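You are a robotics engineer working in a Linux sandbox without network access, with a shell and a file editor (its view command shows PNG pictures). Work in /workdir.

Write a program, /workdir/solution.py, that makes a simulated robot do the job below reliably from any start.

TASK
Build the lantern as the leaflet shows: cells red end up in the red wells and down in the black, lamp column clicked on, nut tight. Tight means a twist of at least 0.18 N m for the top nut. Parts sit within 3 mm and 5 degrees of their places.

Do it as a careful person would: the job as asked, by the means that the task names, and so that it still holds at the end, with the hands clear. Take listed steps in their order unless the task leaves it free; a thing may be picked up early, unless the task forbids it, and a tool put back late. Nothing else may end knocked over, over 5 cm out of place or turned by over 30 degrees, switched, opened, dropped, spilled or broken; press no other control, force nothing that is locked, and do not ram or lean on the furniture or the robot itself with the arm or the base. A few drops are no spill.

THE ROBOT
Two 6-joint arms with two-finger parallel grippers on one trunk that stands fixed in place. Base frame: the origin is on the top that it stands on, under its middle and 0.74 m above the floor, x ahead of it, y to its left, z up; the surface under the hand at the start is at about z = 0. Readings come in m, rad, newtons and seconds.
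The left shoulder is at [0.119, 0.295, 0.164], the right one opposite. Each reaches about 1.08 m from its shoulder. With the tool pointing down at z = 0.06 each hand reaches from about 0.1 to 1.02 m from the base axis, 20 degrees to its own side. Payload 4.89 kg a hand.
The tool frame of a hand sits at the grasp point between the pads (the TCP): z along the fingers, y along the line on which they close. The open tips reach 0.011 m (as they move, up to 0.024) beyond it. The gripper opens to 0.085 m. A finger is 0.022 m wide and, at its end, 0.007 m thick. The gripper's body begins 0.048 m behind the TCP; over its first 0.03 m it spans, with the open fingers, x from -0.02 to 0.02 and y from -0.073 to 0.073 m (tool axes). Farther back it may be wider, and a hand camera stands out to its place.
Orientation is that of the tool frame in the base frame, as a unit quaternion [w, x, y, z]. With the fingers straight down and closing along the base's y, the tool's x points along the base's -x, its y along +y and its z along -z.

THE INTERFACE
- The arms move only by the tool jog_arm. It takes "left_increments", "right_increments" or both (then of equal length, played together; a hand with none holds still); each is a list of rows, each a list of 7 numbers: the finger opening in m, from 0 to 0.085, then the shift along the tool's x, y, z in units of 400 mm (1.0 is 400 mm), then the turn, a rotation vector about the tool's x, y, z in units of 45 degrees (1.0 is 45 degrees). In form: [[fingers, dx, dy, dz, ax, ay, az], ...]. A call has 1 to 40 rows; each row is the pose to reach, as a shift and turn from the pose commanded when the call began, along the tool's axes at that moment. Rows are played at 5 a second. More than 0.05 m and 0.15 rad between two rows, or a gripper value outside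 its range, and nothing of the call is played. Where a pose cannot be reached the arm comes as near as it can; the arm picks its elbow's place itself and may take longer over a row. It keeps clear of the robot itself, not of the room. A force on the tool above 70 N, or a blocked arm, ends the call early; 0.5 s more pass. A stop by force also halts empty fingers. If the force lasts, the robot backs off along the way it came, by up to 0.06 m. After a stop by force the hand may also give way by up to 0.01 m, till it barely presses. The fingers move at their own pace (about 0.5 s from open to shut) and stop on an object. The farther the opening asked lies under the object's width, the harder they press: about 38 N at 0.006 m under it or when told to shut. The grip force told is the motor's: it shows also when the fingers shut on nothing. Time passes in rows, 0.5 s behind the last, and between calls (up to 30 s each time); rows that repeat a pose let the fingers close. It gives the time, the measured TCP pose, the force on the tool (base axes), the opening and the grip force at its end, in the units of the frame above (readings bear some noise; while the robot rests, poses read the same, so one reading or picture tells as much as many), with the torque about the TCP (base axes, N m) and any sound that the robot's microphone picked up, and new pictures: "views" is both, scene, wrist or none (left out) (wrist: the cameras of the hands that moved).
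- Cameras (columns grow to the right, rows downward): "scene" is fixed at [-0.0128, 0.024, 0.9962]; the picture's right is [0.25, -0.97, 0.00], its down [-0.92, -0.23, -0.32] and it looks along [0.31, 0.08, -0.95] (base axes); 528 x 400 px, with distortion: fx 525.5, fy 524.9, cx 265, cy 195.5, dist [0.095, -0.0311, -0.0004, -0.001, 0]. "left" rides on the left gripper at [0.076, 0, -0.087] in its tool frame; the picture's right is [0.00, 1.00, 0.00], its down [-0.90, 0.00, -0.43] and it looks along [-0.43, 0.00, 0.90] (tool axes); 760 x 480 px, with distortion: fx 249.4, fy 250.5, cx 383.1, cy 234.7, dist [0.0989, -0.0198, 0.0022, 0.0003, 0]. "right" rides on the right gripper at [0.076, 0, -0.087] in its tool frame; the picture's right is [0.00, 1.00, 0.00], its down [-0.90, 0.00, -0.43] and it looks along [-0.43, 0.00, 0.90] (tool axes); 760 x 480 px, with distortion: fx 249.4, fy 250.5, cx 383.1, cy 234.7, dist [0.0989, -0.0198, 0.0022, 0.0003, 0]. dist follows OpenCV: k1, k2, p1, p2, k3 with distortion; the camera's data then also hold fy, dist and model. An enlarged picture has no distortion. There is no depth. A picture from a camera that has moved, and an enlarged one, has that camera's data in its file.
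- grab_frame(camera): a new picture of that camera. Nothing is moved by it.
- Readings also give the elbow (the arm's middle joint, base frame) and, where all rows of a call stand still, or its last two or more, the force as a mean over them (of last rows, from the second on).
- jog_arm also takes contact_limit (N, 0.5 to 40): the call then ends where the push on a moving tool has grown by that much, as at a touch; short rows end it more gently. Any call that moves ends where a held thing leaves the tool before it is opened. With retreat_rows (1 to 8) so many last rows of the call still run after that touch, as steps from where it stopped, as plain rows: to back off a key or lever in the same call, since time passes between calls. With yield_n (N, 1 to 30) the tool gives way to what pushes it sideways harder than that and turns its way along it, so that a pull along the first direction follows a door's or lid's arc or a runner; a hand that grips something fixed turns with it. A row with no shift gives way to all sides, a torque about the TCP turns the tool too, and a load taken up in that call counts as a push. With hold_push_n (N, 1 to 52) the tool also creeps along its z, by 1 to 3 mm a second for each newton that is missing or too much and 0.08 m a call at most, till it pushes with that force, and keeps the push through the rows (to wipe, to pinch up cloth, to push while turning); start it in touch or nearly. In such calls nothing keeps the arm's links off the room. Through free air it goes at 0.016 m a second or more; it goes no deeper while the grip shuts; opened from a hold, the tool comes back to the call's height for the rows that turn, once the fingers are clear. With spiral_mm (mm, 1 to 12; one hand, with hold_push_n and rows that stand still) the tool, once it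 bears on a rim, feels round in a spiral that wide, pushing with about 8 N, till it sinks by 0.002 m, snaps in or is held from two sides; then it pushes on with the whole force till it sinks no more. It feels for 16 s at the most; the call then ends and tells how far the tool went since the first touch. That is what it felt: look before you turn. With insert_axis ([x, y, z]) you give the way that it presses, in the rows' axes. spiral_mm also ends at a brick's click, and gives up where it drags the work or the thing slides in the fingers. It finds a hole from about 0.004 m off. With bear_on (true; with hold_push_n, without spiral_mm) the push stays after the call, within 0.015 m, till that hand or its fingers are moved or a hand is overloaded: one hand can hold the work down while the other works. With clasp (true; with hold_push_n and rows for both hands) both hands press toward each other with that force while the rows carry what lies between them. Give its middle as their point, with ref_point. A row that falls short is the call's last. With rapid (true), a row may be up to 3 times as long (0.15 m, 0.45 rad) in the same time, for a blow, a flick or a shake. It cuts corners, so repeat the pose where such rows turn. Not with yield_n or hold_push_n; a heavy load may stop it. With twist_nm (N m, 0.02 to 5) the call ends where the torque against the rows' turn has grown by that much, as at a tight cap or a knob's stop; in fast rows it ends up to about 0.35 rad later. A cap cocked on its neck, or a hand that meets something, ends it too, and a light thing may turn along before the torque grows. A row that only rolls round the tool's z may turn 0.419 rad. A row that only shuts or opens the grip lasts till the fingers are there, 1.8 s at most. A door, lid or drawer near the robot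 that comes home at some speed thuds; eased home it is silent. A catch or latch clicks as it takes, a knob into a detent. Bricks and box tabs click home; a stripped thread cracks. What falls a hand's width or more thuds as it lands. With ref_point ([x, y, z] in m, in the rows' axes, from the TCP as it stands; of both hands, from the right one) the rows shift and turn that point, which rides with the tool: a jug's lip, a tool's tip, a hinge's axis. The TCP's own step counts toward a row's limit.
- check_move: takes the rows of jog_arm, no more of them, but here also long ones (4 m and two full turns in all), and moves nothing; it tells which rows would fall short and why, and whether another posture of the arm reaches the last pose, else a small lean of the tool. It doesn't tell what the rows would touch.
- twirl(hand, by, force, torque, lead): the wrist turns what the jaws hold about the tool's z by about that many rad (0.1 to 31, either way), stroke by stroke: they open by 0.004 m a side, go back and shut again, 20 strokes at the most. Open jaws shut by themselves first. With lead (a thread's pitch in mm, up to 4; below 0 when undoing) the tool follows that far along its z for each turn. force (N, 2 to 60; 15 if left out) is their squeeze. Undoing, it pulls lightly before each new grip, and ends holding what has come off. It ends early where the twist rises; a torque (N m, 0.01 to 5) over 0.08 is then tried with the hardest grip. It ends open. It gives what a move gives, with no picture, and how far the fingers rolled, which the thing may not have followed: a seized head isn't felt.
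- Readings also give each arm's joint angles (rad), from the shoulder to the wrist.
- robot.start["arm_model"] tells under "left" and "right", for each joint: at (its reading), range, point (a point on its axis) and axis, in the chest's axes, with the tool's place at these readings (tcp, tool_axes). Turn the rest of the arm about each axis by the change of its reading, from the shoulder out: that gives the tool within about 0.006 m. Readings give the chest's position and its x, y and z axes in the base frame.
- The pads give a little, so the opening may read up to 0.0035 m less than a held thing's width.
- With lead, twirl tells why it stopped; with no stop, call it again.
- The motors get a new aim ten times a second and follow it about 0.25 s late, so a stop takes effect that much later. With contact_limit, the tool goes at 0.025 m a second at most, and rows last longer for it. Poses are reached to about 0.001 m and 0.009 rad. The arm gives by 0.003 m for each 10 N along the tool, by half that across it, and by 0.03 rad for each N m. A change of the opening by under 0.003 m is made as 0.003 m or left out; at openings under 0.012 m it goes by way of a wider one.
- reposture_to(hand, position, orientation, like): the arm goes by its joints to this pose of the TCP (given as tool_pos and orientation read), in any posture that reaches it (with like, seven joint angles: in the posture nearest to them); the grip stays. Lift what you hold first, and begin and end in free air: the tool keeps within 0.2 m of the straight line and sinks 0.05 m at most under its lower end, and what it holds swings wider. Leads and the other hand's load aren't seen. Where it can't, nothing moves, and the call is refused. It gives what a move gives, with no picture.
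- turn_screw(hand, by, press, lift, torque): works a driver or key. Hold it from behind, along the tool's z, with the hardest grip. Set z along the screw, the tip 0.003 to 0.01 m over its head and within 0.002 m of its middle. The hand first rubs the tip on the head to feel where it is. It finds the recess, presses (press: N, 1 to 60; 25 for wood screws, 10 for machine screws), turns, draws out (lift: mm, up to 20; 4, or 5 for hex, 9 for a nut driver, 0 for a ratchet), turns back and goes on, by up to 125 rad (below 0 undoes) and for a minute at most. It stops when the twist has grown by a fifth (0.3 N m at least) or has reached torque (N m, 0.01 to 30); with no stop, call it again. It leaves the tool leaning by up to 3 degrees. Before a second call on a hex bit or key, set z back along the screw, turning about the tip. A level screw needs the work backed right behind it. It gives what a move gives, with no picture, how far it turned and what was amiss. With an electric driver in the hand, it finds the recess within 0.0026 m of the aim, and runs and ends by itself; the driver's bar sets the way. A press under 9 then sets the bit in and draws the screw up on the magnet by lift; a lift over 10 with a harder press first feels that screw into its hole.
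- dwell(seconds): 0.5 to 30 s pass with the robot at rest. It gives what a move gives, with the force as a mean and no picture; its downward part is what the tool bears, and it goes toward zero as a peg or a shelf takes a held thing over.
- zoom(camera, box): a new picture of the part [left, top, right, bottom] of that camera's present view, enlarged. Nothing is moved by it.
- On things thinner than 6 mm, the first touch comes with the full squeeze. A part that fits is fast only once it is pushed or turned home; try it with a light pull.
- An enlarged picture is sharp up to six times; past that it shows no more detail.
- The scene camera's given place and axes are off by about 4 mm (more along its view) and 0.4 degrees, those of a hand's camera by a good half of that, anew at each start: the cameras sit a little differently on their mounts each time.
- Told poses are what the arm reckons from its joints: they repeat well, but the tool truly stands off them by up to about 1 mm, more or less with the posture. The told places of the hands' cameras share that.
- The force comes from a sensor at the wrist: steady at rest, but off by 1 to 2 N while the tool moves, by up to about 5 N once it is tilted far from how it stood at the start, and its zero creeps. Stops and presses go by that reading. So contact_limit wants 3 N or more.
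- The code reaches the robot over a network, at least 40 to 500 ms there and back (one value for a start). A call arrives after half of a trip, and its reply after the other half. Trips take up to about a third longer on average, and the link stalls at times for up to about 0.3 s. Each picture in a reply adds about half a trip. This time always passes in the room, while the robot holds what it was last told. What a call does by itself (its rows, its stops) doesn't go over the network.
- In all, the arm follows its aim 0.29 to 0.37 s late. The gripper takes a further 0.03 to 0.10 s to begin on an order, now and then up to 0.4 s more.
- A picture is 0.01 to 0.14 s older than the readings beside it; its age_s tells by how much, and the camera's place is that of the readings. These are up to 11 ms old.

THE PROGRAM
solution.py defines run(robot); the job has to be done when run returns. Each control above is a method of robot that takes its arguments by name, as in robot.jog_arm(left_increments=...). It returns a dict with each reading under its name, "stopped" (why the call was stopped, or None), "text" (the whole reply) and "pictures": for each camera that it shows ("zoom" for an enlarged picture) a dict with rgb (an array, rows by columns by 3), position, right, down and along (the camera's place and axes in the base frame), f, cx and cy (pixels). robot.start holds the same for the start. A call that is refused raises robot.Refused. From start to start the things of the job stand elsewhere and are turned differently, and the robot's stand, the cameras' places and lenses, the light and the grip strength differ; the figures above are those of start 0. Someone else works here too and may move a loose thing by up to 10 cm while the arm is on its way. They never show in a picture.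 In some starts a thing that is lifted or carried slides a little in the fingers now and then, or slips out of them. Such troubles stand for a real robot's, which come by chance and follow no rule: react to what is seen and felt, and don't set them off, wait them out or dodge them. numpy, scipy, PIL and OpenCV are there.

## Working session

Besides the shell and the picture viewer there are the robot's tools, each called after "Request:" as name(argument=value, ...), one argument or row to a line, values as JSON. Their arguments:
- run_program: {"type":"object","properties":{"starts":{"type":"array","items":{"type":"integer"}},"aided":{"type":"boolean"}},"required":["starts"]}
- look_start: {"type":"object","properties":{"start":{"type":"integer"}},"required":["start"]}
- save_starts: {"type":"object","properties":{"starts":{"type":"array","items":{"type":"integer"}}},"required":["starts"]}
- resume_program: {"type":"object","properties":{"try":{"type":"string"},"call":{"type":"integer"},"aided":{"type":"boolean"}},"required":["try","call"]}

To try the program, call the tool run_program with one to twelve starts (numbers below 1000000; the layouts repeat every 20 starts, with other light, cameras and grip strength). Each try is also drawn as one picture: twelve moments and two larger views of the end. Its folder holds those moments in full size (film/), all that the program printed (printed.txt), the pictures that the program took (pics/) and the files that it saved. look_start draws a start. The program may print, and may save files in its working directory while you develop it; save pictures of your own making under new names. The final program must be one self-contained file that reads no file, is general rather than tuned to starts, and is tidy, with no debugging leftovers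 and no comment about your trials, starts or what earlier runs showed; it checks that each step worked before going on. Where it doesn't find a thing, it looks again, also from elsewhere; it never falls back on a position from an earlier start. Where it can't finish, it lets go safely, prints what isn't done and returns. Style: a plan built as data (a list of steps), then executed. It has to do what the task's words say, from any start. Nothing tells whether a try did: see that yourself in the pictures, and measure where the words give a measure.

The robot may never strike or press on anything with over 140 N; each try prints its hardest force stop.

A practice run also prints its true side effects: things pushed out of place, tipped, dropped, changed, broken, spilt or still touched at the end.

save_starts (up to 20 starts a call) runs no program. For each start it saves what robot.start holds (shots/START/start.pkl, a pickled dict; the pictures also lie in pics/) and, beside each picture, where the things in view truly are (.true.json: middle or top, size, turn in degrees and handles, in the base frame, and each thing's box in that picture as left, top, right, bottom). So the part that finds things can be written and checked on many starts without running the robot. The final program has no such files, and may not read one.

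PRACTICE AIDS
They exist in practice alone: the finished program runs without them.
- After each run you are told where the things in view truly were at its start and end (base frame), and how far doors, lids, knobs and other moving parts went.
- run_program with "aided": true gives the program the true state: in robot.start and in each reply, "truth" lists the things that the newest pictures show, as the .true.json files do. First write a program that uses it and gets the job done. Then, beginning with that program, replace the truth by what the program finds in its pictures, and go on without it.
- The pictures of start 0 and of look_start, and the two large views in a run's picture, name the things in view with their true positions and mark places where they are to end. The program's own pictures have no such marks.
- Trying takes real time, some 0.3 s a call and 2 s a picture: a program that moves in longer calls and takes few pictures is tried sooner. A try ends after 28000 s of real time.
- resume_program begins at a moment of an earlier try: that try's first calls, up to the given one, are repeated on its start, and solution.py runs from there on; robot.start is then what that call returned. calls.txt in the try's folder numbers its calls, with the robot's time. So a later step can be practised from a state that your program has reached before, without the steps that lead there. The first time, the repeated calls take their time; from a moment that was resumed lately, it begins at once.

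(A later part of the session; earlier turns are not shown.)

```bash
cd /workdir && cat src/10_geometry.py src/20_space.py src/30_vision.py
```

```text
import itertools
from dataclasses import dataclass, replace

import cv2
import numpy as np
from scipy.optimize import least_squares
from scipy.spatial.transform import Rotation

# ---------------------------------------------------------------- geometry

X, Y, UP = np.eye(3)
FINGERS_DOWN = np.diag([-1.0, 1.0, -1.0])
norm = np.linalg.norm


class Trouble(Exception):
    """A step did not work out; it may be tried again."""


def vec(*values):
    return np.array(values, float)


def unit(v):
    return v / norm(v, axis=-1, keepdims=True)


def turn(rotvec):
    return Rotation.from_rotvec(rotvec).as_matrix()


def rotvec_of(matrix):
    return Rotation.from_matrix(matrix).as_rotvec()


def turn_between(a, b):
    """The shortest turn that takes the unit vector a to b."""
    axis = np.cross(a, b)
    if norm(axis) < 1e-9:
        return np.eye(3) if a @ b > 0 else turn(np.pi * across(a)[0])
    return turn(unit(axis) * np.arctan2(norm(axis), a @ b))


def angle_between(a, b):
    return float(np.degrees(np.arctan2(norm(np.cross(a, b)), a @ b)))


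def across(axis):
    """Two unit vectors at right angles to axis and to each other."""
    first = unit(np.cross(Y if abs(axis[1]) < 0.8 else X, axis))
    return first, np.cross(axis, first)


def heading(degrees):
    return vec(np.cos(np.radians(degrees)), np.sin(np.radians(degrees)), 0)


def attitude(facing, lean=0.0):
    """Fingers down, camera facing the given bearing; a lean swings the fingers that way (degrees)."""
    return turn(UP * np.radians(facing)) @ turn(-Y * np.radians(lean)) @ FINGERS_DOWN


@dataclass
class Pose:
    p: np.ndarray
    R: np.ndarray

    def shifted(self, by):
        return Pose(self.p + by, self.R)

    def to_base(self, points):
        return points @ self.R.T + self.p

    def to_local(self, points):
        return (points - self.p) @ self.R

    def turned(self, matrix, about):
        return Pose(about + matrix @ (self.p - about), matrix @ self.R)

    def inverse(self):
        return Pose(-self.p @ self.R, self.R.T)

    def __matmul__(self, other):
        return Pose(self.to_base(other.p), self.R @ other.R)

    @property
    def axis(self):
        return self.R[:, 2]


def upright(x, y, z, yaw=0.0):
    return Pose(vec(x, y, z), turn(UP * yaw))


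# ---------------------------------------------------------------- the arms' shape and the room around them

UPPER_ARM, FOREARM, WRIST_LINK, HAND_LENGTH = 0.425, 0.392, 0.100, 0.242
SHOULDER_OFFSET, ELBOW_OFFSET, WRIST_OFFSET = 0.138, 0.007, 0.134
JOINTS = [0, 1, 3, 4, 5, 6]
LINK_MARGIN = 0.008
WIDE_OPEN, FINGER_WIDTH = 0.085, 0.022


def tip_reach(gap):
    """How far the finger tips stand beyond the TCP at this opening."""
    return np.sqrt(0.057 ** 2 - (gap / 2 - 0.005) ** 2) - 0.0325


def finger_balls(gap):
    """The fingers' ends as balls (x, y, z, radius) in the tool frame."""
    tip, half = tip_reach(gap), gap / 2
    balls = []
    for s in (-1, 1):
        balls += [(x, s * (half + 0.004), tip - back, 0.004) for x in (-0.007, 0, 0.007) for back in (0.004, 0.013)]
        balls += [(x, s * (half + 0.006), tip - back, 0.007) for x in (-0.005, 0.005) for back in (0.022, 0.033)]
    return np.array(balls)


def palm_balls(gap):
    """The rest of the gripper, with its camera."""
    tip, half = tip_reach(gap), gap / 2
    balls = [(0, 0, -0.115, 0.039), (0.079, 0, -0.099, 0.020), (0.052, 0, -0.115, 0.010), (-0.039, 0, -0.101, 0.025)]
    for s in (-1, 1):
        balls += [(0, s * 0.016, -0.070, 0.022), (0, s * 0.052, -0.070, 0.022),
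                  (0, s * (0.036 + half / 2), tip - 0.070, 0.019), (0, s * (half + 0.016), tip - 0.051, 0.016)]
    return np.array(balls)


def placed(balls, pose):
    return np.c_[pose.to_base(balls[:, :3]), balls[:, 3]]


class Kinematics:
    """Closed-form kinematics of one arm, elbow up. All methods work on arrays of postures."""

    def __init__(self, model, chest):
        self.side = np.sign(model["axis"][0][2])
        self.root = vec(*chest) + model["point"][0]
        self.limits = np.array(model["range"])[JOINTS] + [0.05, -0.05]
        self.limits[2, 0], self.limits[4] = 0.3, (0.3, np.pi - 0.3)

    def _axes(self, first_joint):
        c, s = np.cos(self.side * first_joint), np.sin(self.side * first_joint)
        return np.stack([c, s, 0 * c], -1), self.side * np.stack([-s, c, 0 * c], -1)

    def _chain(self, q):
        ahead, inward = self._axes(q[:, 0])

        def pitched(angle):
            return np.sin(angle)[:, None] * ahead + np.cos(angle)[:, None] * UP

        pitch = q[:, 1] + q[:, 2] - q[:, 3] + np.pi / 2
        upper, fore, link = pitched(q[:, 1]), pitched(q[:, 1] + q[:, 2]), pitched(pitch)
        z = np.cos(q[:, 4:5]) * inward + np.sin(q[:, 4:5]) * pitched(pitch + np.pi / 2)
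        x = -np.cos(q[:, 5:]) * link - np.sin(self.side * q[:, 5:]) * np.cross(z, link)
        wrist = self.root + UPPER_ARM * upper + FOREARM * fore + WRIST_OFFSET * inward + WRIST_LINK * link
        return inward, upper, fore, link, wrist, np.stack([x, np.cross(z, x), z], -1)

    def forward(self, q):
        *_, wrist, R = self._chain(q)
        return wrist + HAND_LENGTH * R[:, :, 2], R

    def inverse(self, p, R):
        """The postures for these poses, NaN where one is out of reach or of the joints' ranges."""
        x, z = R[:, :, 0], R[:, :, 2]
        wrist = p - HAND_LENGTH * z - self.root
        with np.errstate(invalid="ignore", divide="ignore"):
            first = self.side * np.arctan2(wrist[:, 1], wrist[:, 0]) - np.arcsin(WRIST_OFFSET / norm(wrist[:, :2], axis=1))
            ahead, inward = self._axes(first)
            pitch = (np.arctan2((z * ahead).sum(1), z[:, 2]) - np.pi / 2 + np.pi / 2) % (2 * np.pi) - np.pi / 2
            link = np.sin(pitch)[:, None] * ahead + np.cos(pitch)[:, None] * UP
            out, high = ((wrist - WRIST_LINK * link) * ahead).sum(1), wrist[:, 2] - WRIST_LINK * link[:, 2]
            elbow = np.arccos((out ** 2 + high ** 2 - UPPER_ARM ** 2 - FOREARM ** 2) / (2 * UPPER_ARM * FOREARM))
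            lift = np.arctan2(out, high) - np.arctan2(FOREARM * np.sin(elbow), UPPER_ARM + FOREARM * np.cos(elbow))
            roll = self.side * np.arctan2(-(x * np.cross(z, link)).sum(1), -(x * link).sum(1))
            bend = np.arccos((z * inward).sum(1))
        q = np.stack([first, lift, elbow, lift + elbow - pitch + np.pi / 2, bend, roll], -1)
        q[~((q >= self.limits[:, 0]) & (q <= self.limits[:, 1])).all(1)] = np.nan
        return q

    def balls(self, q, hand):
        """Balls that cover the arm: those of base and upper arm, of the forearm, and of wrist and hand."""
        inward, upper, fore, link, wrist, R = self._chain(q)

        def row(start, way, places, radius):
            centres = start[:, None] + way[:, None] * np.array(places)[:, None]
            return np.concatenate([centres, np.full(centres.shape[:2] + (1,), radius + LINK_MARGIN)], -1)

        root = np.broadcast_to(self.root, upper.shape)
        elbow = root + UPPER_ARM * upper
        trunk = [row(root, 0 * upper + UP, [-0.085, -0.03, 0.015], 0.062), row(root, inward, [0.08, 0.15], 0.062),
                 row(root + SHOULDER_OFFSET * inward, upper, np.arange(0.08, 0.4, 0.05), 0.052),
                 row(elbow, inward, [0.01, 0.08, 0.15], 0.060)]
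        forearm = [row(elbow + ELBOW_OFFSET * inward, fore, np.arange(0.08, 0.38, 0.048), 0.042)]
        held = np.concatenate([np.einsum("nij,mj->nmi", R, hand[:, :3] + HAND_LENGTH * UP) + wrist[:, None],
                               np.broadcast_to(hand[:, 3:], (len(q), len(hand), 1))], -1)
        end = [row(elbow + FOREARM * fore, inward, [-0.01, 0.04, 0.09], 0.042), row(wrist, link, [-0.12, -0.08, -0.04], 0.042),
               row(wrist, R[:, :, 2], [-0.02, 0.02, 0.06, 0.095], 0.040), held]
        return [np.concatenate(group, 1) for group in (trunk, forearm, end)]


def ball_gaps(a, b):
    """The least gap between two sets of balls, for each posture."""
    square = (a[..., :3] ** 2).sum(-1)[:, :, None] + (b[..., :3] ** 2).sum(-1)[:, None] - 2 * a[..., :3] @ b[..., :3].swapaxes(1, 2)
    return (np.sqrt(np.maximum(square, 0)) - a[:, :, None, 3] - b[:, None, :, 3]).min((1, 2))


MAST = np.array([(*(vec(-0.015, 0, 0.1) + t * vec(-0.135, 0, 0.65)), 0.026) for t in np.linspace(0, 1.2, 30)]
                + [(-0.02, 0, 0.04, 0.062), (0.045, 0, 0.1, 0.035), (-0.11, 0, 0.92, 0.07)])


KNOWN_ROUND, CLUTTER_HEIGHT = 0.15, 0.125


@dataclass
class Room:
    """What the arms keep clear of: upright cylinders (x, y, radius, height), balls, the leaflet's faces and the top.

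    Away from the things that are known, the top is taken to be cluttered.
    """
    posts: np.ndarray
    balls: np.ndarray
    faces: np.ndarray

    def gaps(self, balls):
        centres, radii = balls[..., :3], balls[..., 3]
        free, nearest = centres[..., 2], np.inf
        for x, y, radius, height in self.posts:
            aside, above = np.hypot(centres[..., 0] - x, centres[..., 1] - y) - radius, centres[..., 2] - height
            free = np.minimum(free, np.hypot(np.maximum(aside, 0), np.maximum(above, 0)) + np.minimum(np.maximum(aside, above), 0))
            nearest = np.minimum(nearest, aside)
        free = np.minimum(free, np.where(nearest > KNOWN_ROUND, centres[..., 2] - CLUTTER_HEIGHT, np.inf))
        if len(self.faces):
            free = np.minimum(free, (centres @ self.faces[:, :3].T - self.faces[:, 3]).max(-1))
        return np.minimum((free - radii).min(1), ball_gaps(balls, self.balls[None]))


# ---------------------------------------------------------------- seeing: outlines of round parts fitted to pictures

RED, WHITE, LIGHT = range(3)
CUES = np.array([[1, -1, 0], [0, 0, 1], [0, 1, 0]], np.float32)


@dataclass(frozen=True)
class Ring:
    """A circular edge (mm) on a face that looks up (way 1) or down (-1).

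    sign: the cue is higher inside (1), outside (-1) or on either side (0).
    arc: "all", "near" or "far" of a ring on that face, a cylinder's "end" against the background, or a "seam" round its wall.
    """
    radius: float
    height: float
    cue: int
    sign: int
    arc: str = "all"
    way: int = 1
    centre: tuple = (0, 0)

    def moved(self, way, by):
        return replace(self, height=way * self.height + by, way=way * self.way)

    def sample(self, eye, count):
        bearing, half = facing_arc(self.radius, eye[:2] - self.centre)
        face_shows = (eye[2] - self.height) * self.way > 0
        on_wall = self.arc in ("end", "seam")
        arc = self.arc if not on_wall else "far" if self.arc == "end" and face_shows else "near"
        middle, span = {"all": (bearing, np.pi), "near": (bearing, half), "far": (bearing + np.pi, np.pi - half)}[arc]
        count = int(round(count * span / np.pi)) if on_wall or face_shows else 0
        angles = middle + span * (2 * (np.arange(count) + 0.5) / max(count, 1) - 1)
        out = np.stack([np.cos(angles), np.sin(angles), 0 * angles], 1)
        return vec(*self.centre, self.height) + self.radius * out, 0 * out + self.way * UP if on_wall else out, np.cross(UP, out)


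@dataclass(frozen=True)
class Wall:
    """The two straight sides of a cylinder (mm) as they stand against the background."""
    radius: float
    low: float
    high: float
    cue: int
    sign: int

    def moved(self, way, by):
        low, high = sorted((way * self.low + by, way * self.high + by))
        return replace(self, low=low, high=high)

    def sample(self, eye, count):
        bearing, half = facing_arc(self.radius, eye[:2])
        seen_length = (self.high - self.low) * self.radius * np.tan(half) / norm(eye - self.high * UP)
        count = int(round(count * min(0.5, seen_length / (2 * np.pi * self.radius))))
        angles = np.repeat([bearing - half, bearing + half], count)
        out = np.stack([np.cos(angles), np.sin(angles), 0 * angles], 1)
        heights = np.tile(np.linspace(self.low, self.high, count), 2)
        return self.radius * out + heights[:, None] * UP, out, 0 * out + UP


@dataclass(frozen=True)
class Border:
    """A straight edge (mm) of a flat face; out points away from the face."""
    start: tuple
    end: tuple
    out: tuple
    cue: int
    sign: int

    def sample(self, eye, count):
        points = np.linspace(self.start, self.end, count)
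        return points, 0 * points + self.out, 0 * points + unit(points[-1] - points[0])


@dataclass(frozen=True)
class Beside:
    """The stretch of an edge that shows beside a cylinder (radius, low, high) on the same axis, not before or behind it."""
    edge: object
    cylinder: tuple

    @property
    def cue(self):
        return self.edge.cue

    @property
    def sign(self):
        return self.edge.sign

    def sample(self, eye, count):
        points, out, along = self.edge.sample(eye, count)
        free = ~pierce(eye, 3 * (points - eye), *self.cylinder)
        return points[free], out[free], along[free]


def pierce(eye, rays, radius, low, high):
    """Which of the rays from the eye pass through an upright cylinder round the origin."""
    rays = rays + 1e-9
    closest = -(rays[:, :2] @ eye[:2]) / (rays[:, :2] ** 2).sum(1)
    enter, leave = np.sort(np.clip([(low - eye[2]) / rays[:, 2], (high - eye[2]) / rays[:, 2]], 0, 1), 0)
    return (enter < leave) & (norm(eye[:2] + np.clip(closest, enter, leave)[:, None] * rays[:, :2], axis=1) < radius)


def facing_arc(radius, eye):
    """Bearing and half angle of the side of an upright cylinder that faces the eye."""
    return np.arctan2(eye[1], eye[0]), np.arccos(min(1.0, radius / max(norm(eye), 1e-6)))


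@dataclass
class Outline:
    """Points along the visible edges of a thing, with their normals in the picture."""
    points: np.ndarray
    normals: np.ndarray
    cues: np.ndarray
    signs: np.ndarray

    def only(self, chosen):
        return Outline(self.points[chosen], self.normals[chosen], self.cues[chosen], self.signs[chosen])


@dataclass
class Sighting:
    """A fitted pose, and the share of the visible outline that lies on edges in the picture."""
    pose: Pose
    share: float


class View:
    """An enlarged picture with its camera. Balls (screens) and other things (solids) may hide what is sought."""

    def __init__(self, picture, mount, level, screens):
        u, _, v = np.linalg.svd(np.stack([picture["right"], picture["down"], picture["along"]], 1))
        self.told = Pose(vec(*picture["position"]) - level * UP, u @ v)
        self.camera = self.mounted(mount)
        self.f, self.centre = picture["f"], vec(picture["cx"], picture["cy"])
        self.size = vec(*picture["rgb"].shape[1::-1])
        self.cues = cv2.GaussianBlur(picture["rgb"].astype(np.float32) @ CUES.T, (0, 0), 1.0)
        self.screens, self.solids = screens, []

    def mounted(self, mount):
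        return self.told @ Pose(mount[:3], turn(mount[3:]))

    def project(self, points, camera=None):
        local = (camera or self.camera).to_local(points)
        return local[..., :2] / np.maximum(local[..., 2:], 1e-3) * self.f + self.centre

    def scale(self, point):
        """Pixels to the metre at this point."""
        return self.f / max(self.camera.to_local(point)[2], 0.02)

    def shows(self, points):
        pixels, rays = self.project(points), points - self.camera.p
        shown = ((pixels > 3) & (pixels < self.size - 4)).all(-1)
        offsets = self.screens[:, :3] - self.camera.p
        foot = unit(rays) @ offsets.T
        along = np.clip(foot, 0, norm(rays, axis=1)[:, None])
        shown &= ((offsets ** 2).sum(1) - 2 * along * foot + along ** 2 > self.screens[:, 3] ** 2).all(1)
        for solid in self.solids:
            shown &= ~solid.hides(self.camera.p, rays)
        return shown

    def read(self, pixels, cues, image):
        """Each point's own cue at an array (rows, points, 2) of pixels."""
        values = cv2.remap(image, pixels.astype(np.float32), None, cv2.INTER_LINEAR, borderMode=cv2.BORDER_REPLICATE)
        return values[:, np.arange(len(cues)), cues]

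    def outline(self, edges, pose, count):
        """The part of the outline that is in view, and the number of points of the whole."""
        eye = pose.to_local(self.camera.p) * 1000
        samples = [edge.sample(eye, count) for edge in edges]
        points, out, along = (np.concatenate(column) / 1000 for column in zip(*samples))
        counts = [len(sample[0]) for sample in samples]
        pixels = self.project(pose.to_base(points))
        tangent = self.project(pose.to_base(points + 0.1 * along)) - pixels
        normals = unit(tangent[:, ::-1] * [1, -1] + 1e-9)
        normals *= np.sign(((self.project(pose.to_base(points + 0.1 * out)) - pixels) * normals).sum(1))[:, None]
        whole = Outline(points, normals, np.repeat([e.cue for e in edges], counts), np.repeat([e.sign for e in edges], counts))
        return whole.only(self.shows(pose.to_base(points))), max(len(points), 1)

    def search(self, edges, poses, shifts, grain):
        """Tries every pose with every shift. Gives (score, pose) with the best shift of each pose, best first."""
        found = []
        probe = max(1.5, 0.8 * grain * np.median([self.scale(pose.p) for pose in poses]))
        smooth = cv2.GaussianBlur(self.cues, (0, 0), 0.4 * probe)
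        for pose in poses:
            outline, total = self.outline(edges, pose, 24)
            outline = outline.only(outline.signs != 0)
            if len(outline.points) < 0.25 * total:
                continue
            pixels = self.project((pose.to_base(outline.points) + shifts[:, None]).astype(np.float32))
            inner, outer = (self.read(pixels + s * probe * outline.normals, outline.cues, smooth) for s in (-1, 1))
            contrast = (inner - outer) * outline.signs
            scores = (contrast / (abs(contrast) + 8)).sum(1) / (0.75 * len(outline.points) + 0.25 * total)
            found.append((float(scores.max()), pose.shifted(shifts[scores.argmax()])))
        return sorted(found, key=lambda item: -item[0])

    def marks(self, edges, pose, reach):
        """Looks for the edges within reach (pixels) of the outline. Gives the outline, where they are, and how many were sought."""
        outline, total = self.outline(edges, pose, 72)
        sought = max(len(outline.points), 0.3 * total)
        if not len(outline.points):
            return outline, np.zeros((0, 2)), sought
        pixels = self.project(pose.to_base(outline.points))
        steps = np.arange(-np.ceil(reach) - 1, np.ceil(reach) + 1.1, 0.5)
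        values = self.read(pixels + steps[:, None, None] * outline.normals, outline.cues, self.cues)
        slope = values[:-4] - values[4:]
        slope = np.where(outline.signs == 0, abs(slope), slope * outline.signs)
        offsets = steps[2:-2]
        peak = np.clip((slope * np.exp(-0.5 * (offsets / reach) ** 2)[:, None]).argmax(0), 1, len(offsets) - 2)
        before, top, after = (slope[peak + k, np.arange(len(peak))] for k in (-1, 0, 1))
        fine = offsets[peak] + 0.5 * np.clip(0.5 * (before - after) / np.minimum(before - 2 * top + after, -1e-3), -1, 1)
        clear = top > 3.5
        return outline.only(clear), (pixels + fine[:, None] * outline.normals)[clear], sought

    def misfit(self, outline, marks, pose, camera=None):
        return ((self.project(pose.to_base(outline.points), camera) - marks) * outline.normals).sum(1)

    def fit(self, edges, pose, slack, expected=None):
        """Fits the outline from a pose that is about 1.5 mm off at most.

        slack tells how far the thing may be from the expected pose: along, then about, the axes of that pose.
        """
        expected, scale = expected or pose, self.scale(pose.p)
        pivot = vec(0, 0, max(getattr(edge, "height", 0) for edge in edges) / 1000)

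        def posed(x):
            R = expected.R @ turn(x[3:])
            return Pose(expected.to_base(pivot + x[:3]) - R @ pivot, R)

        x = np.r_[expected.to_local(pose.to_base(pivot)) - pivot, rotvec_of(expected.R.T @ pose.R)]
        for reach in (0.002, 0.0014, 0.001, 0.0007, 0.0006):
            reach = max(2.5, reach * scale)
            outline, marks, sought = self.marks(edges, posed(x), reach)
            if len(marks) < 12:
                return Sighting(pose, 0.0)
            x = improve(lambda y: np.r_[0.3 * soften(self.misfit(outline, marks, posed(y)) * 4 / reach), y / slack],
                        x, [1e-3] * 3 + [1e-2] * 3)
        near = abs(self.misfit(outline, marks, posed(x))) < max(1.0, 0.0003 * scale)
        return Sighting(posed(x), near.sum() / sought)


def improve(errors, x, scales):
    """The values near x that make the squares of these errors least."""
    return x + least_squares(lambda change: errors(x + change), 0 * x, x_scale=scales, max_nfev=25).x


def soften(errors):
    """Errors whose squares grow only slowly beyond 1, so that stray edges count little."""
    return np.sign(errors) * np.sqrt(np.log1p(errors ** 2))


def grid(axes, reach, grain):
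    """Shifts along the given axes, up to reach either way."""
    steps = np.arange(-round(reach / grain), round(reach / grain) + 1) * grain
    return np.array(list(itertools.product(steps, repeat=len(axes)))) @ np.array(axes)


def scan(view, edges, rests, most):
    """The likeliest poses of a thing anywhere in a picture, as (score, pose). rests are the poses it may have at the origin."""
    grain = max(0.0015, 1.5 / view.scale(view.camera.p * [1, 1, 0]))
    middles = grid([X, Y], 0.8, 27 * grain) + 0.35 * X
    middles = middles[(middles[:, 0] > -0.1) & (middles[:, 0] < 0.8)]
    pixels = view.project(middles + 0.02 * UP)
    middles = middles[((pixels > -30) & (pixels < view.size + 30)).all(1)]
    best = []
    for score, pose in view.search(edges, [rest.shifted(p) for p in middles for rest in rests], grid([X, Y], 13 * grain, grain), grain):
        if len(best) < most and all(norm(pose.p - other.p) > 0.015 for _, other in best):
            best.append((score, pose))
    return best


def fit_mount(views, poses):
    """Finds how a camera truly sits on its hand from several views of the red rims, each with its own rough pose of them.

    Gives the mount's shift and turn, the height at which this arm sees the top, the base's pose and the mean misfit (pixels).
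    """
    yaw = np.angle(sum((pose.R[0, 0] + 1j * pose.R[1, 0]) ** 2 for pose in poses)) / 2
    middle = np.mean([pose.p for pose in poses], 0)
    scales = vec(0.003, 0.003, 0.006, *[0.007] * 3, 0.01, 0.01, 0.002, 0.1, 1.0)

    def base(x):
        return upright(*(middle[:2] + x[6:8]), x[8], yaw + x[9])

    def misfits(x):
        return np.concatenate([view.misfit(outline, marks, base(x), view.mounted(x[:6])) + x[10]
                               for view, (outline, marks, _) in zip(views, found)])

    found = [view.marks(RED_RIMS, pose, 3) for view, pose in zip(views, poses)]
    x = np.zeros(11)
    for softness in (8, 2, 0.5):
        x = improve(lambda y: np.r_[soften(misfits(y) / softness), 2 * y / scales / max(softness, 1)], x, scales)
    return x[:6], x[8], base(x).shifted(-x[8] * UP), float(np.median(abs(misfits(x))))
```

```bash
cd /workdir && cat src/35_parts.py src/40_arm.py
```

```text
# ---------------------------------------------------------------- the parts (shapes in mm, places in m)

TRAY_FLOOR = 0.006
ROD_TOP = 0.181
WELL_CIRCLE, WELL_TOP = 29.1, 36.0
PAD_INSET = 0.006


@dataclass(frozen=True)
class Part:
    """A round part, with its origin in the middle of its foot and z along its axis."""
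    name: str
    tiers: tuple            # cylinders (radius, low, high) that cover it
    edges: tuple
    width: float = 0.0      # where it is gripped: how wide,
    grip: float = 0.0       # how high above its foot,
    lean: float = 0.0       # and how far the hand leans to keep clear of the rod (degrees)
    seat: float = 0.0       # height of its foot in the finished lantern
    entry: float = 0.0      # height of its foot as it meets the well or the rod
    push: float = 0.0       # force that seats it (N)
    spread: float = 0.009   # opening of the fingers whose tips press on its top

    @property
    def radius(self):
        return max(tier[0] for tier in self.tiers) / 1000

    @property
    def height(self):
        return max(tier[2] for tier in self.tiers) / 1000

    def balls(self, pose):
        balls = []
        for radius, low, high in np.array(self.tiers) / 1000:
            size = min(radius, (high - low) / 2, 0.013)
            count = int(np.ceil(2 * np.pi * (radius - size) / max(size, 0.008) / 1.2)) or 1
            for z in np.linspace(low + size, high - size, int(np.ceil((high - low) / size)) - 1):
                balls += [(*((radius - size) * heading(360 * k / count) + z * UP), size) for k in range(count)]
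        return placed(np.array(balls), pose)

    def posts(self, pose):
        """Upright cylinders (x, y, radius, height) that cover it."""
        if pose.axis[2] > 0.98:
            return [(*pose.p[:2], radius / 1000, pose.p[2] + high / 1000) for radius, _, high in self.tiers]
        return [(x, y, size, z + size) for x, y, z, size in self.balls(pose)]

    def grasp(self, spin, lean=None, grip=None):
        """The part's pose in the tool frame when it is held, the camera facing the bearing spin of the part's own frame."""
        R = attitude(spin, self.lean if lean is None else lean)
        return Pose((grip or self.grip) * UP - (tip_reach(self.width) - PAD_INSET) * R[:, 2], R).inverse()


@dataclass(eq=False)
class Thing:
    """One of the parts on the bench. Its pose is None while it is not known where it is."""
    part: Part
    pose: Pose = None
    fitted: bool = False
    well: float = None

    def middle(self):
        return self.pose.to_base(self.part.height / 2 * UP)

    def hides(self, eye, rays):
        """Which of the rays from the eye pass through it."""
        eye, rays = self.pose.to_local(eye) * 1000, rays @ self.pose.R * 1000
        return np.any([pierce(eye, rays, radius, low + 1, high - 1) for radius, low, high in self.part.tiers], 0)


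def silhouette(radius, low, high, cue, sign):
    return Ring(radius, high, cue, sign, "end"), Wall(radius, low + 1, high - 1, cue, sign), Ring(radius, low, cue, sign, "end", -1)


def moved(edges, way, by):
    return tuple(edge.moved(way, by) for edge in edges)


RED_RIMS = tuple(Ring(17.1, WELL_TOP, RED, 1, centre=(s * WELL_CIRCLE, 0)) for s in (1, -1))
BASE_ROUND = silhouette(56, 2, 34, RED, -1) + (Ring(49.5, 41, LIGHT, -1), Ring(49.5, 41, RED, 1))
BASE = Part("base", ((56, 0, 34), (51.5, 34, 37), (3, 0, 181)), BASE_ROUND + RED_RIMS)
CELL = Part("cell", ((13, 0, 50),),
            (Ring(13, 48.1, RED, 1, "end"), Wall(13, 34, 47, RED, 1), Ring(13, 33, RED, 1, "seam", -1), Wall(13, 2, 31, LIGHT, -1),
             Ring(10.55, 49, RED, -1), Ring(10.55, 49, WHITE, 1), Ring(13, 0.3, WHITE, 1, "near", -1), Ring(12.8, 0, WHITE, 0, "far", -1)),
            width=0.026, grip=0.043, lean=25, seat=0.012, entry=0.036, push=45, spread=0.0)
TURNED_CELL = replace(CELL, edges=moved(CELL.edges, -1, 50))
COVER_RINGS = (Ring(56, 34, LIGHT, 1, "near"), Ring(33, 40, LIGHT, 1, "near"), Ring(30.8, 40, LIGHT, -1, "far"), Ring(16, 52, LIGHT, 1, "near"))
COVER = Part("cover", ((56, 0, 34), (33, 34, 40), (16, 34, 52)),
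             silhouette(56, 0, 34, RED, -1) + COVER_RINGS + (Ring(3.4, 50.8, LIGHT, -1, "far"),),
             width=0.032, grip=0.0475, lean=35, seat=0.034, entry=ROD_TOP - 0.031, push=25)
COLUMN = Part("lamp column", ((11, 0, 40),),
              (Ring(11.05, 40, WHITE, 1), Ring(3.75, 40, WHITE, -1), Ring(11.05, 0, WHITE, 0, "end", -1), Wall(11.05, 1, 39, WHITE, 0)),
              width=0.022, grip=0.030, lean=30, seat=0.086, entry=ROD_TOP, push=50)
REFLECTOR = Part("reflector", ((20, 0, 15.5),), (Ring(20.05, 15.5, WHITE, 1), Ring(3.75, 15.5, WHITE, -1), Ring(20.05, 7, WHITE, 0, "end", -1)),
                 width=0.040, grip=0.015, seat=0.126, entry=ROD_TOP, push=8)
GLOBE = Part("globe", ((29, 0, 75),),
             (Ring(29, 75, WHITE, 1), Ring(26.05, 75, WHITE, -1), Wall(29, 2, 73, WHITE, 1), Ring(29, 0, WHITE, 1, "end", -1)),
             width=0.058, grip=0.063, seat=0.068, entry=0.142, push=8, spread=0.049)
HOOD = Part("hood", ((48, 0, 10), (32, 10, 15), (15, 14, 31)),
            (Ring(48, 7.9, RED, -1, "end"), Ring(48, 6, RED, -1, "end", -1), Ring(48, 8, LIGHT, 1, "near"), Ring(15, 31, LIGHT, 1, "near"),
             Ring(3.4, 29.8, LIGHT, -1, "far")),
            width=0.030, grip=0.025, seat=0.137, entry=ROD_TOP - 0.006, push=8)
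NUT = Part("nut", ((15, 0, 15),), silhouette(14.75, 3.8, 15, RED, 1) + (Ring(14.85, 15, RED, 1, "near"), Ring(4.25, 15, RED, -1)),
           width=0.0298, grip=0.012, seat=0.168, entry=ROD_TOP, push=8)

COVERED_BASE = silhouette(56, 2, 68, RED, -1)
COVERED_LANTERN = COVERED_BASE + moved(COVER_RINGS, 1, 34)
HOODED_LANTERN = (*(Beside(edge, (49, 142, 146)) for edge in COVERED_BASE), *moved(HOOD.edges[2:3], 1, 137),
                  *(Beside(edge, (57, 0, 68)) for edge in moved(HOOD.edges[:2], 1, 137)))

LEAFLET_SIZE = vec(0.193, 0.420, 0.265)
LEAFLET_SLOPE = 0.51
LEAFLET_EDGES = (Border((0, -205, 2), (0, 205, 2), (-1, 0, 0), WHITE, 1),
                 *(Border((5, s * 210, 10), (180 * LEAFLET_SLOPE, s * 210, 180), (0, s, 0), WHITE, 1) for s in (1, -1)))


def leaflet_faces(pose):
    """The planes (normal, offset) that enclose the leaflet; its pose is that of the middle of its front foot."""
    depth, width, height = LEAFLET_SIZE
    faces = [(unit(vec(-1, 0, LEAFLET_SLOPE)), 0.012), (X, depth + 0.015), (Y, width / 2 + 0.015), (-Y, width / 2 + 0.015), (UP, height + 0.005)]
    return np.array([(*pose.R @ normal, offset + pose.R @ normal @ pose.p) for normal, offset in faces])


# ---------------------------------------------------------------- one arm: moving, gripping, looking

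CAMERA_PLACE = vec(0.076, 0, -0.087)
CAMERA_AXES = np.array([[0, -0.903, -0.43], [1, 0, 0], [0, -0.43, 0.903]])
PARKED = vec(0.35, -0.2, 0.95, 0.75, np.pi / 2, 0.35)
TRAVEL_MARGIN = 0.012
TOUCH = 4.0
SIDE_GIVE = 0.00012


class NoWay(Trouble):
    """The arm cannot get there."""


class Arm:
    def __init__(self, bench, name):
        self.bench, self.robot, self.name = bench, bench.robot, name
        start = self.robot.start
        self.kinematics = Kinematics(start["arm_model"][name], start["chest position"])
        self.lens = start["pictures"][name]
        self.mount, self.level = np.zeros(6), 0.0
        self.opening = WIDE_OPEN
        self.load, self.grasp = None, None
        self.heard = []
        self.take_readings(start)

    def take_readings(self, reply):
        w, x, y, z = reply[self.name + "_orientation"]
        self.pose = Pose(vec(*reply[self.name + "_tool_pos"]) - self.level * UP, Rotation.from_quat([x, y, z, w]).as_matrix())
        self.posture = vec(*reply[self.name + "_joint angles"])[JOINTS]
        self.gap = reply[self.name + "_finger_gap"]
        self.force = vec(*reply[self.name + "_contact_force"])
        self.torque = vec(*reply[self.name + "_torque"])
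        self.heard.append(reply.get("heard") or "")
        self.reply = reply
        if self.load:
            self.load.pose = self.pose @ self.grasp
        return reply

    def holding(self, pose):
        """The tool's pose that gives the load this pose."""
        return pose @ self.grasp.inverse()

    # ---- where the arm can go

    def hand(self):
        """Balls in the tool frame that cover the hand and its load."""
        load = [self.load.part.balls(self.grasp)] if self.load else []
        return np.vstack([palm_balls(self.gap), finger_balls(self.gap), *load])

    def body(self, posture):
        return np.concatenate(self.kinematics.balls(posture[None], self.hand()), 1)[0]

    def solve(self, poses):
        return self.kinematics.inverse(np.array([pose.p for pose in poses]), np.array([pose.R for pose in poses]))

    def clearance(self, postures, room, hand):
        """The arm's least distance from the room and from itself in each posture; -1 where there is no posture."""
        gaps, real = np.full(len(postures), -1.0), ~np.isnan(postures).any(1)
        if real.any():
            trunk, forearm, end = self.kinematics.balls(postures[real], hand)
            moving = np.concatenate([trunk[:, 5:], forearm, end], 1)
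            gaps[real] = np.min([room.gaps(moving), ball_gaps(end, trunk), ball_gaps(end[:, 9:], forearm)], 0)
        return gaps

    def merit(self, options, room, gap):
        """From 0 to 1: how much room the arm and its joints have in all the poses of each option, with this opening."""
        poses = [pose for option in options for pose in option]
        postures, limits = self.solve(poses), self.kinematics.limits
        ease = np.nan_to_num(np.minimum(postures - limits[:, 0], limits[:, 1] - postures).min(1))
        arm_room = self.clearance(postures, room, palm_balls(gap))
        fingers = finger_balls(gap)
        finger_room = room.gaps(np.array([placed(fingers, pose) for pose in poses])) + 0.001
        merits = np.sqrt(np.clip([ease / 0.4, arm_room / 0.025, finger_room / 0.01], 0, 1))
        merits[0] *= 1 - 0.02 * abs(np.nan_to_num(postures[:, 5]))
        return merits.reshape(3, len(options), -1).min(2).prod(0)

    def stretch(self, a, b, straight):
        """Closely spaced postures from a to b: in step by the joints, or with the tool on a straight line."""
        (start, end), _ = self.kinematics.forward(np.array([a, b]))
        share = np.linspace(0, 1, 2 + int(max(norm(end - start) / 0.008, abs(b - a).max() / 0.03)))[:, None]
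        postures = a + share * (b - a)
        if straight:
            postures = self.kinematics.inverse(start + share * (end - start), self.kinematics.forward(postures)[1])
        return postures if abs(np.diff(postures, axis=0)).max() < 0.15 else None

    def detours(self, goal):
        """Lists of poses to go by, the lowest and shortest first."""
        yield []
        here = self.pose
        for height in max(here.p[2], goal.p[2]) + vec(0, 0.03, 0.06, 0.1, 0.15, 0.22):
            above = [Pose(vec(*pose.p[:2], height), pose.R) for pose in (here, goal)]
            yield from (above[:1], above[1:], above)
        chance = np.random.default_rng(0)
        for _ in range(300):
            ends = [pose.shifted(chance.uniform(0, 0.15) * unit(UP - chance.uniform(0, 3) * pose.axis)) for pose in (here, goal)]
            middle = Pose(chance.uniform([0.25, -0.4, 0.15], [0.5, 0.4, 0.5]), attitude(chance.uniform(-180, 180)))
            yield [via for via in (ends[0], middle, ends[1]) if chance.random() < 0.75]

    def route(self, goal):
        """Legs of closely spaced poses that lead to the goal, clear of everything."""
        room, hand = self.bench.room(self), self.hand()
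        ends = self.clearance(np.vstack([self.posture, self.solve([goal])]), room, hand)
        if ends[1] < 0:
            raise NoWay(f"the {self.name} arm has no room where it should go")
        least = min(TRAVEL_MARGIN, ends.min() - 0.001)

        def free(postures):
            return postures is not None and all(self.clearance(some, room, hand).min() >= least for some in (postures[::8], postures))

        for vias in self.detours(goal):
            stops = np.vstack([self.posture, self.solve(vias + [goal])])
            if self.clearance(stops, room, hand).min() < least:
                continue
            legs = []
            for a, b in zip(stops, stops[1:]):
                legs.append(next(filter(free, (self.stretch(a, b, straight) for straight in (True, False))), None))
                if legs[-1] is None:
                    break
            else:
                return [[Pose(p, R) for p, R in zip(*self.kinematics.forward(leg[1:]))] for leg in legs]
        raise NoWay(f"the {self.name} arm finds no free way")

    # ---- moving

    def jog(self, poses, **options):
        rows = [[self.opening, *(self.pose.to_local(pose.p) / 0.4), *(rotvec_of(self.pose.R.T @ pose.R) / (np.pi / 4))]
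                for pose in poses]
        self.take_readings(self.robot.jog_arm(**{self.name + "_increments": np.array(rows).tolist()}, **options))
        if self.load and self.gap < self.load.part.width - 0.0045:
            lost, self.load = self.load, None
            lost.pose = None
            raise Trouble(f"the {lost.part.name} slipped out of the {self.name} hand")
        return self.reply

    def travel(self, goal):
        """Goes to a pose by a free way, in rows as long as suits the load."""
        stride, swing = (0.026, 0.10) if self.load else (0.044, 0.13)
        legs, rows = self.route(goal), [self.pose]
        for leg in legs:
            for pose, following in zip(leg, leg[1:]):
                if norm(following.p - rows[-1].p) > stride or norm(rotvec_of(rows[-1].R.T @ following.R)) > swing:
                    rows.append(pose)
            rows += [goal] if leg is legs[-1] else [leg[-1]] * 2
        rows = rows[1:]
        while rows:
            count = 1
            while count < min(40, len(rows)) and norm(rotvec_of(self.pose.R.T @ rows[count].R)) < 2.9:
                count += 1
            reply = self.jog(rows[:count])
            if reply["stopped"] or norm(self.pose.p - rows[count - 1].p) > 0.005:
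                raise Trouble(f"the {self.name} arm was held up on its way: {reply['stopped']}")
            rows = rows[count:]

    def park(self):
        if abs(self.posture - PARKED).max() > 0.05:
            (p,), (R,) = self.kinematics.forward(PARKED[None])
            self.travel(Pose(p, R))

    def line(self, goal, stride=0.02, **options):
        """Goes straight to a pose close by. Tells whether it got there without being stopped."""
        start, spin = self.pose, rotvec_of(goal.R @ self.pose.R.T)
        count = int(np.clip(np.ceil(max(norm(goal.p - start.p) / stride, norm(spin) / 0.08)), 1, 40))
        rows = [Pose(start.p + share * (goal.p - start.p), turn(share * spin) @ start.R) for share in np.arange(1, count + 1) / count]
        return not self.jog(rows, **options)["stopped"]

    def feel(self, goal, force=TOUCH):
        """Goes slowly to a pose close by, until it touches something. Tells whether it got there."""
        return self.line(goal, stride=0.004, contact_limit=force)

    def bear(self, depth, force):
        """Goes down by depth, or until it pushes with this force, giving way to the sides. Gives the shift that takes the push off."""
        lowest, aim, zero, push = self.pose.p[2] - depth, self.pose.p, self.force, np.zeros(3)
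        free = True
        for _ in range(60):
            left = self.pose.p[2] - lowest
            if left < 0.0005 or push[2] > force - 1:
                break
            if free and left > 0.008:
                self.feel(self.pose.shifted(-left * UP))
                aim, free = self.pose.p, False
            else:
                step = SIDE_GIVE * push * [1, 1, 0] - min(left + 0.001, 0.005, 0.0007 + 0.00025 * (force - push[2])) * UP
                self.line(self.pose.shifted(step))
                aim, free = aim + step, self.force[2] - zero[2] < TOUCH / 2
            push = self.force - zero
        return self.pose.p - aim

    def sink(self, depth, force):
        """Bears down and takes the push off again. Gives the height that the tool got to."""
        relief = self.bear(depth, force)
        height = self.pose.p[2]
        self.line(self.pose.shifted(relief))
        return height

    def twirl(self, angle, pitch, torque):
        """Turns what lies between the fingers, stroke by stroke, and ends open. Tells whether the twist stopped it."""
        reply = self.take_readings(self.robot.twirl(hand=self.name, by=angle, lead=1000 * pitch, torque=torque))
        self.opening = self.gap
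        return "twist" in (reply["stopped"] or "")

    def settle(self, goal, within=0.0004):
        """Goes to a pose close by and works off the play in the joints by small corrections."""
        for _ in range(5):
            if norm((goal.p - self.pose.p) * [1, 1, 0.4]) < within and norm(rotvec_of(goal.R @ self.pose.R.T)) < 0.008:
                return
            if not self.line(goal):
                raise Trouble(f"the {self.name} hand met something")

    def set_fingers(self, opening):
        self.opening = float(np.clip(opening, 0, WIDE_OPEN))
        self.jog([self.pose] * 2)

    # ---- looking

    def look(self, point, radius):
        """An enlarged picture that holds the ball of this radius round the point."""
        lens, size = self.lens, vec(*self.lens["rgb"].shape[1::-1])
        corners = (self.pose.to_local(point + radius * unit(grid([X, Y, UP], 1, 1) + 1e-9)) - CAMERA_PLACE) @ CAMERA_AXES
        flat = corners[:, :2] / np.maximum(corners[:, 2:], 0.02)
        square = np.minimum((flat ** 2).sum(1, keepdims=True), 3)
        pixels = flat * (1 + lens["dist"][0] * square + lens["dist"][1] * square ** 2) * lens["f"] + [lens["cx"], lens["cy"]]
        low, high = pixels.min(0), pixels.max(0)
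        half = size / 2 * np.clip(((high - low) / size).max(), 1 / 6, 0.99)
        middle = np.clip((low + high) / 2, half, size - half)
        reply = self.robot.zoom(camera=self.name, box=[*(middle - half).tolist(), *(middle + half).tolist()])
        own = np.vstack([palm_balls(self.gap)[4:], finger_balls(self.gap)])
        return View(reply["pictures"]["zoom"], self.mount, self.level, placed(own, self.pose))


def viewpoint(target, facing, lean, distance, slope):
    """The tool pose whose camera sees the target from this distance, along a line this many degrees off the vertical."""
    R = attitude(facing, lean)
    sight = np.sin(np.radians(slope)) * heading(facing) - np.cos(np.radians(slope)) * UP
    return Pose(target - distance * sight - R @ CAMERA_PLACE, R)
```

```bash
cd /workdir && cat src/50_bench.py src/70_plan.py
```

```text
# ---------------------------------------------------------------- the bench: where things are

STANDING = vec(0.005, 0.005, 0.0001, 0.0005, 0.0005, 0.1)
ANY_HEIGHT = vec(0.005, 0.005, 0.005, 0.0005, 0.0005, 0.1)
IN_HAND = vec(0.004, 0.002, 0.004, 0.01, 0.05, 0.01)
GRAIN = 0.0012
SURVEY_TILES = ((0.22, 0.08), (0.36, 0.08), (0.22, 0.30), (0.36, 0.30))
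CALIBRATION_VIEWS = ((0, -20, 0.31, -5), (90, 20, 0.31, 25), (160, 0, 0.3, 5), (-80, 10, 0.3, 15), (0, 0, 0.42, 20))


def clearest(sightings):
    return max(sightings, key=lambda sighting: sighting.share, default=Sighting(None, 0.0))


def likely_places(views, edges, floor, most):
    """Where a thing with these edges may stand, the likeliest place first."""
    found = []
    for view in views:
        for score, pose in scan(view, edges, [upright(0, 0, floor)], most):
            if score > 0.4:
                sighting = view.fit(edges, pose, STANDING)
                found.append((score + sighting.share, sighting.pose))
    return [pose for quality, pose in sorted(found, key=lambda item: -item[0]) if quality > 1.2]


class Bench:
    def __init__(self, robot):
        self.robot = robot
        self.arms = [Arm(self, name) for name in ("left", "right")]
        self.base = Thing(BASE)
        self.parts = [Thing(part) for part in (COVER, HOOD, GLOBE, CELL, CELL, CELL, CELL, NUT, REFLECTOR, COLUMN)]
        self.leaflet = None
        self.homes = []

    def other(self, arm):
        return self.arms[arm is self.arms[0]]

    def known(self):
        return [thing for thing in [self.base] + self.parts if thing.pose]

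    def loose(self, part=None):
        held = [arm.load for arm in self.arms]
        return [thing for thing in self.parts if not thing.fitted and thing not in held and (not part or thing.part.name == part.name)]

    def fitted(self, part, well=None):
        return next((thing for thing in self.parts if thing.fitted and thing.part is part and thing.well == well), None)

    def room(self, arm, without=(), other_parked=False):
        """What this arm has to keep clear of."""
        other = self.other(arm)
        posts = [post for thing in self.known() if thing not in (arm.load, other.load, *without) for post in thing.part.posts(thing.pose)]
        posts += [(*thing.pose.p[:2], 0, 0) for thing in without]
        if self.leaflet is None:
            posts.append((0.6, 0, 0.3, LEAFLET_SIZE[2]))
        faces = np.zeros((0, 4)) if self.leaflet is None else leaflet_faces(self.leaflet)
        return Room(np.array(posts), np.vstack([MAST, other.body(PARKED if other_parked else other.posture)]), faces)

    def park(self):
        for arm in sorted(self.arms, key=lambda arm: -abs(arm.pose.p[1])):
            arm.park()

    # ---- from above

    def find_leaflet(self):
        poses = [upright(0.52, y, 0, np.radians(yaw)) for yaw in range(-30, 31, 2) for y in (-0.2, 0, 0.2)]
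        shifts = grid([X, Y / 2], 0.2, 0.008)
        found = [arm.look(vec(0.4, -0.05 * arm.kinematics.side, 0.03), 0.36).search(LEAFLET_EDGES, poses, shifts, 0.008)[:1]
                 for arm in self.arms]
        score, pose = max(sum(found, []), key=lambda item: item[0], default=(0, None))
        if score < 0.5:
            raise Trouble("the leaflet is not in sight")
        self.leaflet = pose

    def survey(self):
        """Finds the lantern and all loose parts anew, with both hands up."""
        self.park()
        views = [arm.look(vec(x, -y * arm.kinematics.side, 0.03), 0.13) for arm in self.arms for x, y in SURVEY_TILES]
        for thing in self.loose():
            thing.pose = None
        places = likely_places(views, self.lantern_edges(rough=True), 0, 2)
        if not places:
            raise Trouble("the base is not in sight")
        self.move_lantern(Pose(places[0].p, self.base.pose.R) if self.base.pose else places[0])
        for part in dict.fromkeys(thing.part for thing in self.loose()):
            for view in views:
                view.solids = self.known()
            things = [thing for thing in self.loose(part) if thing.part is part]
            for pose in likely_places(views, part.edges, TRAY_FLOOR, len(things) + 2):
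                if things and self.vacant(pose, part):
                    things.pop(0).pose = pose

    def vacant(self, pose, part):
        return all(norm((pose.p - thing.pose.p)[:2]) > 0.7 * (part.radius + thing.part.radius) for thing in self.known())

    # ---- from close by

    def calibrate(self, arm):
        """Learns how the hand's camera sits from several views of the red wells."""
        views, poses = [], []
        turns = np.radians(np.arange(0, 180, 5))
        for facing, *rest in CALIBRATION_VIEWS:
            target = self.base.pose.p + WELL_TOP / 1000 * UP
            try:
                arm.travel(viewpoint(target, facing * arm.kinematics.side, *rest))
            except NoWay:
                continue
            view = arm.look(target, 0.07)
            _, pose = view.search(BASE.edges, [upright(*self.base.pose.p, yaw) for yaw in turns], grid([X, Y], 0.016, 0.002), 0.002)[0]
            sighting = view.fit(RED_RIMS, view.fit(BASE.edges, pose, ANY_HEIGHT).pose, ANY_HEIGHT)
            if sighting.share > 0.6:
                views.append(view)
                poses.append(sighting.pose)
        if len(views) < 3:
            raise Trouble(f"the {arm.name} camera has too few good views of the base")
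        mount, level, pose, misfit = fit_mount(views, poses)
        if misfit > 0.6:
            raise Trouble(f"the {arm.name} camera's views of the base do not agree")
        arm.mount, arm.level, self.base.pose = mount, arm.level + level, pose
        arm.take_readings(arm.reply)

    def close_up(self, arm, thing, reach):
        view = arm.look(thing.middle(), np.hypot(thing.part.radius, thing.part.height / 2) + reach)
        view.solids = [other for other in self.known() if other is not thing and other.part is not GLOBE]
        return view

    def check_place(self, arm, thing, reach):
        """Measures where a standing part is, within reach of where it was."""
        view, edges = self.close_up(arm, thing, reach), thing.part.edges
        starts = [Pose(vec(*thing.pose.p[:2], floor), thing.pose.R) for floor in (TRAY_FLOOR, 0)]
        sighting = clearest(view.fit(edges, pose, ANY_HEIGHT) for _, pose in view.search(edges, starts, grid([X, Y], reach, GRAIN), GRAIN))
        if sighting.share < 0.45:
            raise Trouble(f"the {thing.part.name} is not where it was")
        thing.pose = sighting.pose

    def check_load(self, arm):
        """Measures how the load sits in the fingers."""
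        thing, edges, side = arm.load, arm.load.part.edges, arm.pose.R[:, 1]
        view, pads = self.close_up(arm, thing, 0.005), thing.pose.to_base(thing.part.grip * UP)
        ray = unit(pads - view.camera.p)
        poses = [thing.pose.turned(turn(side * np.radians(pitch)), pads).shifted(depth * ray)
                 for pitch in range(-15, 16, 5) for depth in (-0.005, 0, 0.005)]
        shifts = grid([np.cross(side, ray), side / 5], 0.009, GRAIN / 2)
        starts = [thing.pose] + [pose for _, pose in view.search(edges, poses, shifts, GRAIN / 2)[:4]]
        sighting = clearest(view.fit(edges, pose, IN_HAND, thing.pose) for pose in starts)
        if sighting.share < 0.4:
            raise Trouble(f"the {thing.part.name} sits badly in the {arm.name} hand")
        thing.pose = sighting.pose
        arm.grasp = arm.pose.inverse() @ thing.pose

    def lantern_edges(self, rough=False):
        """The edges by which the lantern is found as it now stands."""
        if self.fitted(HOOD):
            return HOODED_LANTERN
        if self.fitted(COVER):
            return COVERED_LANTERN
        return BASE_ROUND if rough else BASE.edges

    def move_lantern(self, pose):
        for thing in self.parts:
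            if thing.fitted:
                thing.pose = pose @ self.base.pose.inverse() @ thing.pose
        self.base.pose = pose

    def check_base(self, arm, reach=0.008):
        """Measures where the lantern stands and, while its wells show, how it is turned."""
        base, edges = self.base, self.lantern_edges()
        view = arm.look(base.pose.p + (HOOD.seat if self.fitted(HOOD) else 0.035) * UP, 0.067 + reach)
        view.solids = [thing for thing in self.known() if thing is arm.load or
                       thing is not base and thing.part is not GLOBE and not (thing.fitted and thing.part in (COVER, HOOD))]
        turns = [0] if self.fitted(COVER) else np.radians(np.arange(-90, 90, 5))
        starts = view.search(edges, [base.pose @ upright(0, 0, 0, yaw) for yaw in turns], grid([X, Y], reach, GRAIN), GRAIN)
        sighting = clearest(view.fit(edges, pose, STANDING) for _, pose in starts[:3])
        if sighting.share < 0.45:
            raise Trouble("the base is not where it was")
        self.move_lantern(upright(*sighting.pose.p[:2], 0, np.arctan2(sighting.pose.R[1, 0], sighting.pose.R[0, 0])))
# ---------------------------------------------------------------- the plan

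ATTEMPTS = 5

PLAN = [
    ("raise the hands", raise_hands),
    ("find the leaflet", Bench.find_leaflet),
    ("find the parts", Bench.survey),
    ("calibrate the left camera", calibrate, 0),
    ("calibrate the right camera", calibrate, 1),
    ("cell into the first red well, red end up", fit_part, CELL, 0),
    ("cell into the second red well, red end up", fit_part, CELL, 180),
    ("cell into the first black well, red end down", fit_part, TURNED_CELL, 90),
    ("cell into the second black well, red end down", fit_part, TURNED_CELL, 270),
    ("cover over the cells", fit_part, COVER),
    ("lamp column clicked on", fit_part, COLUMN),
    ("reflector on the column", fit_part, REFLECTOR),
    ("globe on the cover", fit_part, GLOBE),
    ("hood on the globe", fit_part, HOOD),
    ("nut run down the thread", run_down_nut),
    ("nut tight", tighten_nut),
    ("hands clear", Bench.park),
]


def carry_out(bench, what, action, *details):
    """Does one step of the plan, starting over when it goes wrong. Tells whether it is done."""
    for attempt in range(ATTEMPTS):
        try:
            if attempt:
                start_over(bench)
            action(bench, *details)
            return True
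        except (Trouble, bench.robot.Refused) as trouble:
            print(f"{what}: {trouble}")
    return False


def run(robot):
    bench = Bench(robot)
    for index, step in enumerate(PLAN):
        if not carry_out(bench, *step):
            print("Not done:", "; ".join(what for what, *_ in PLAN[index:]))
            break
```

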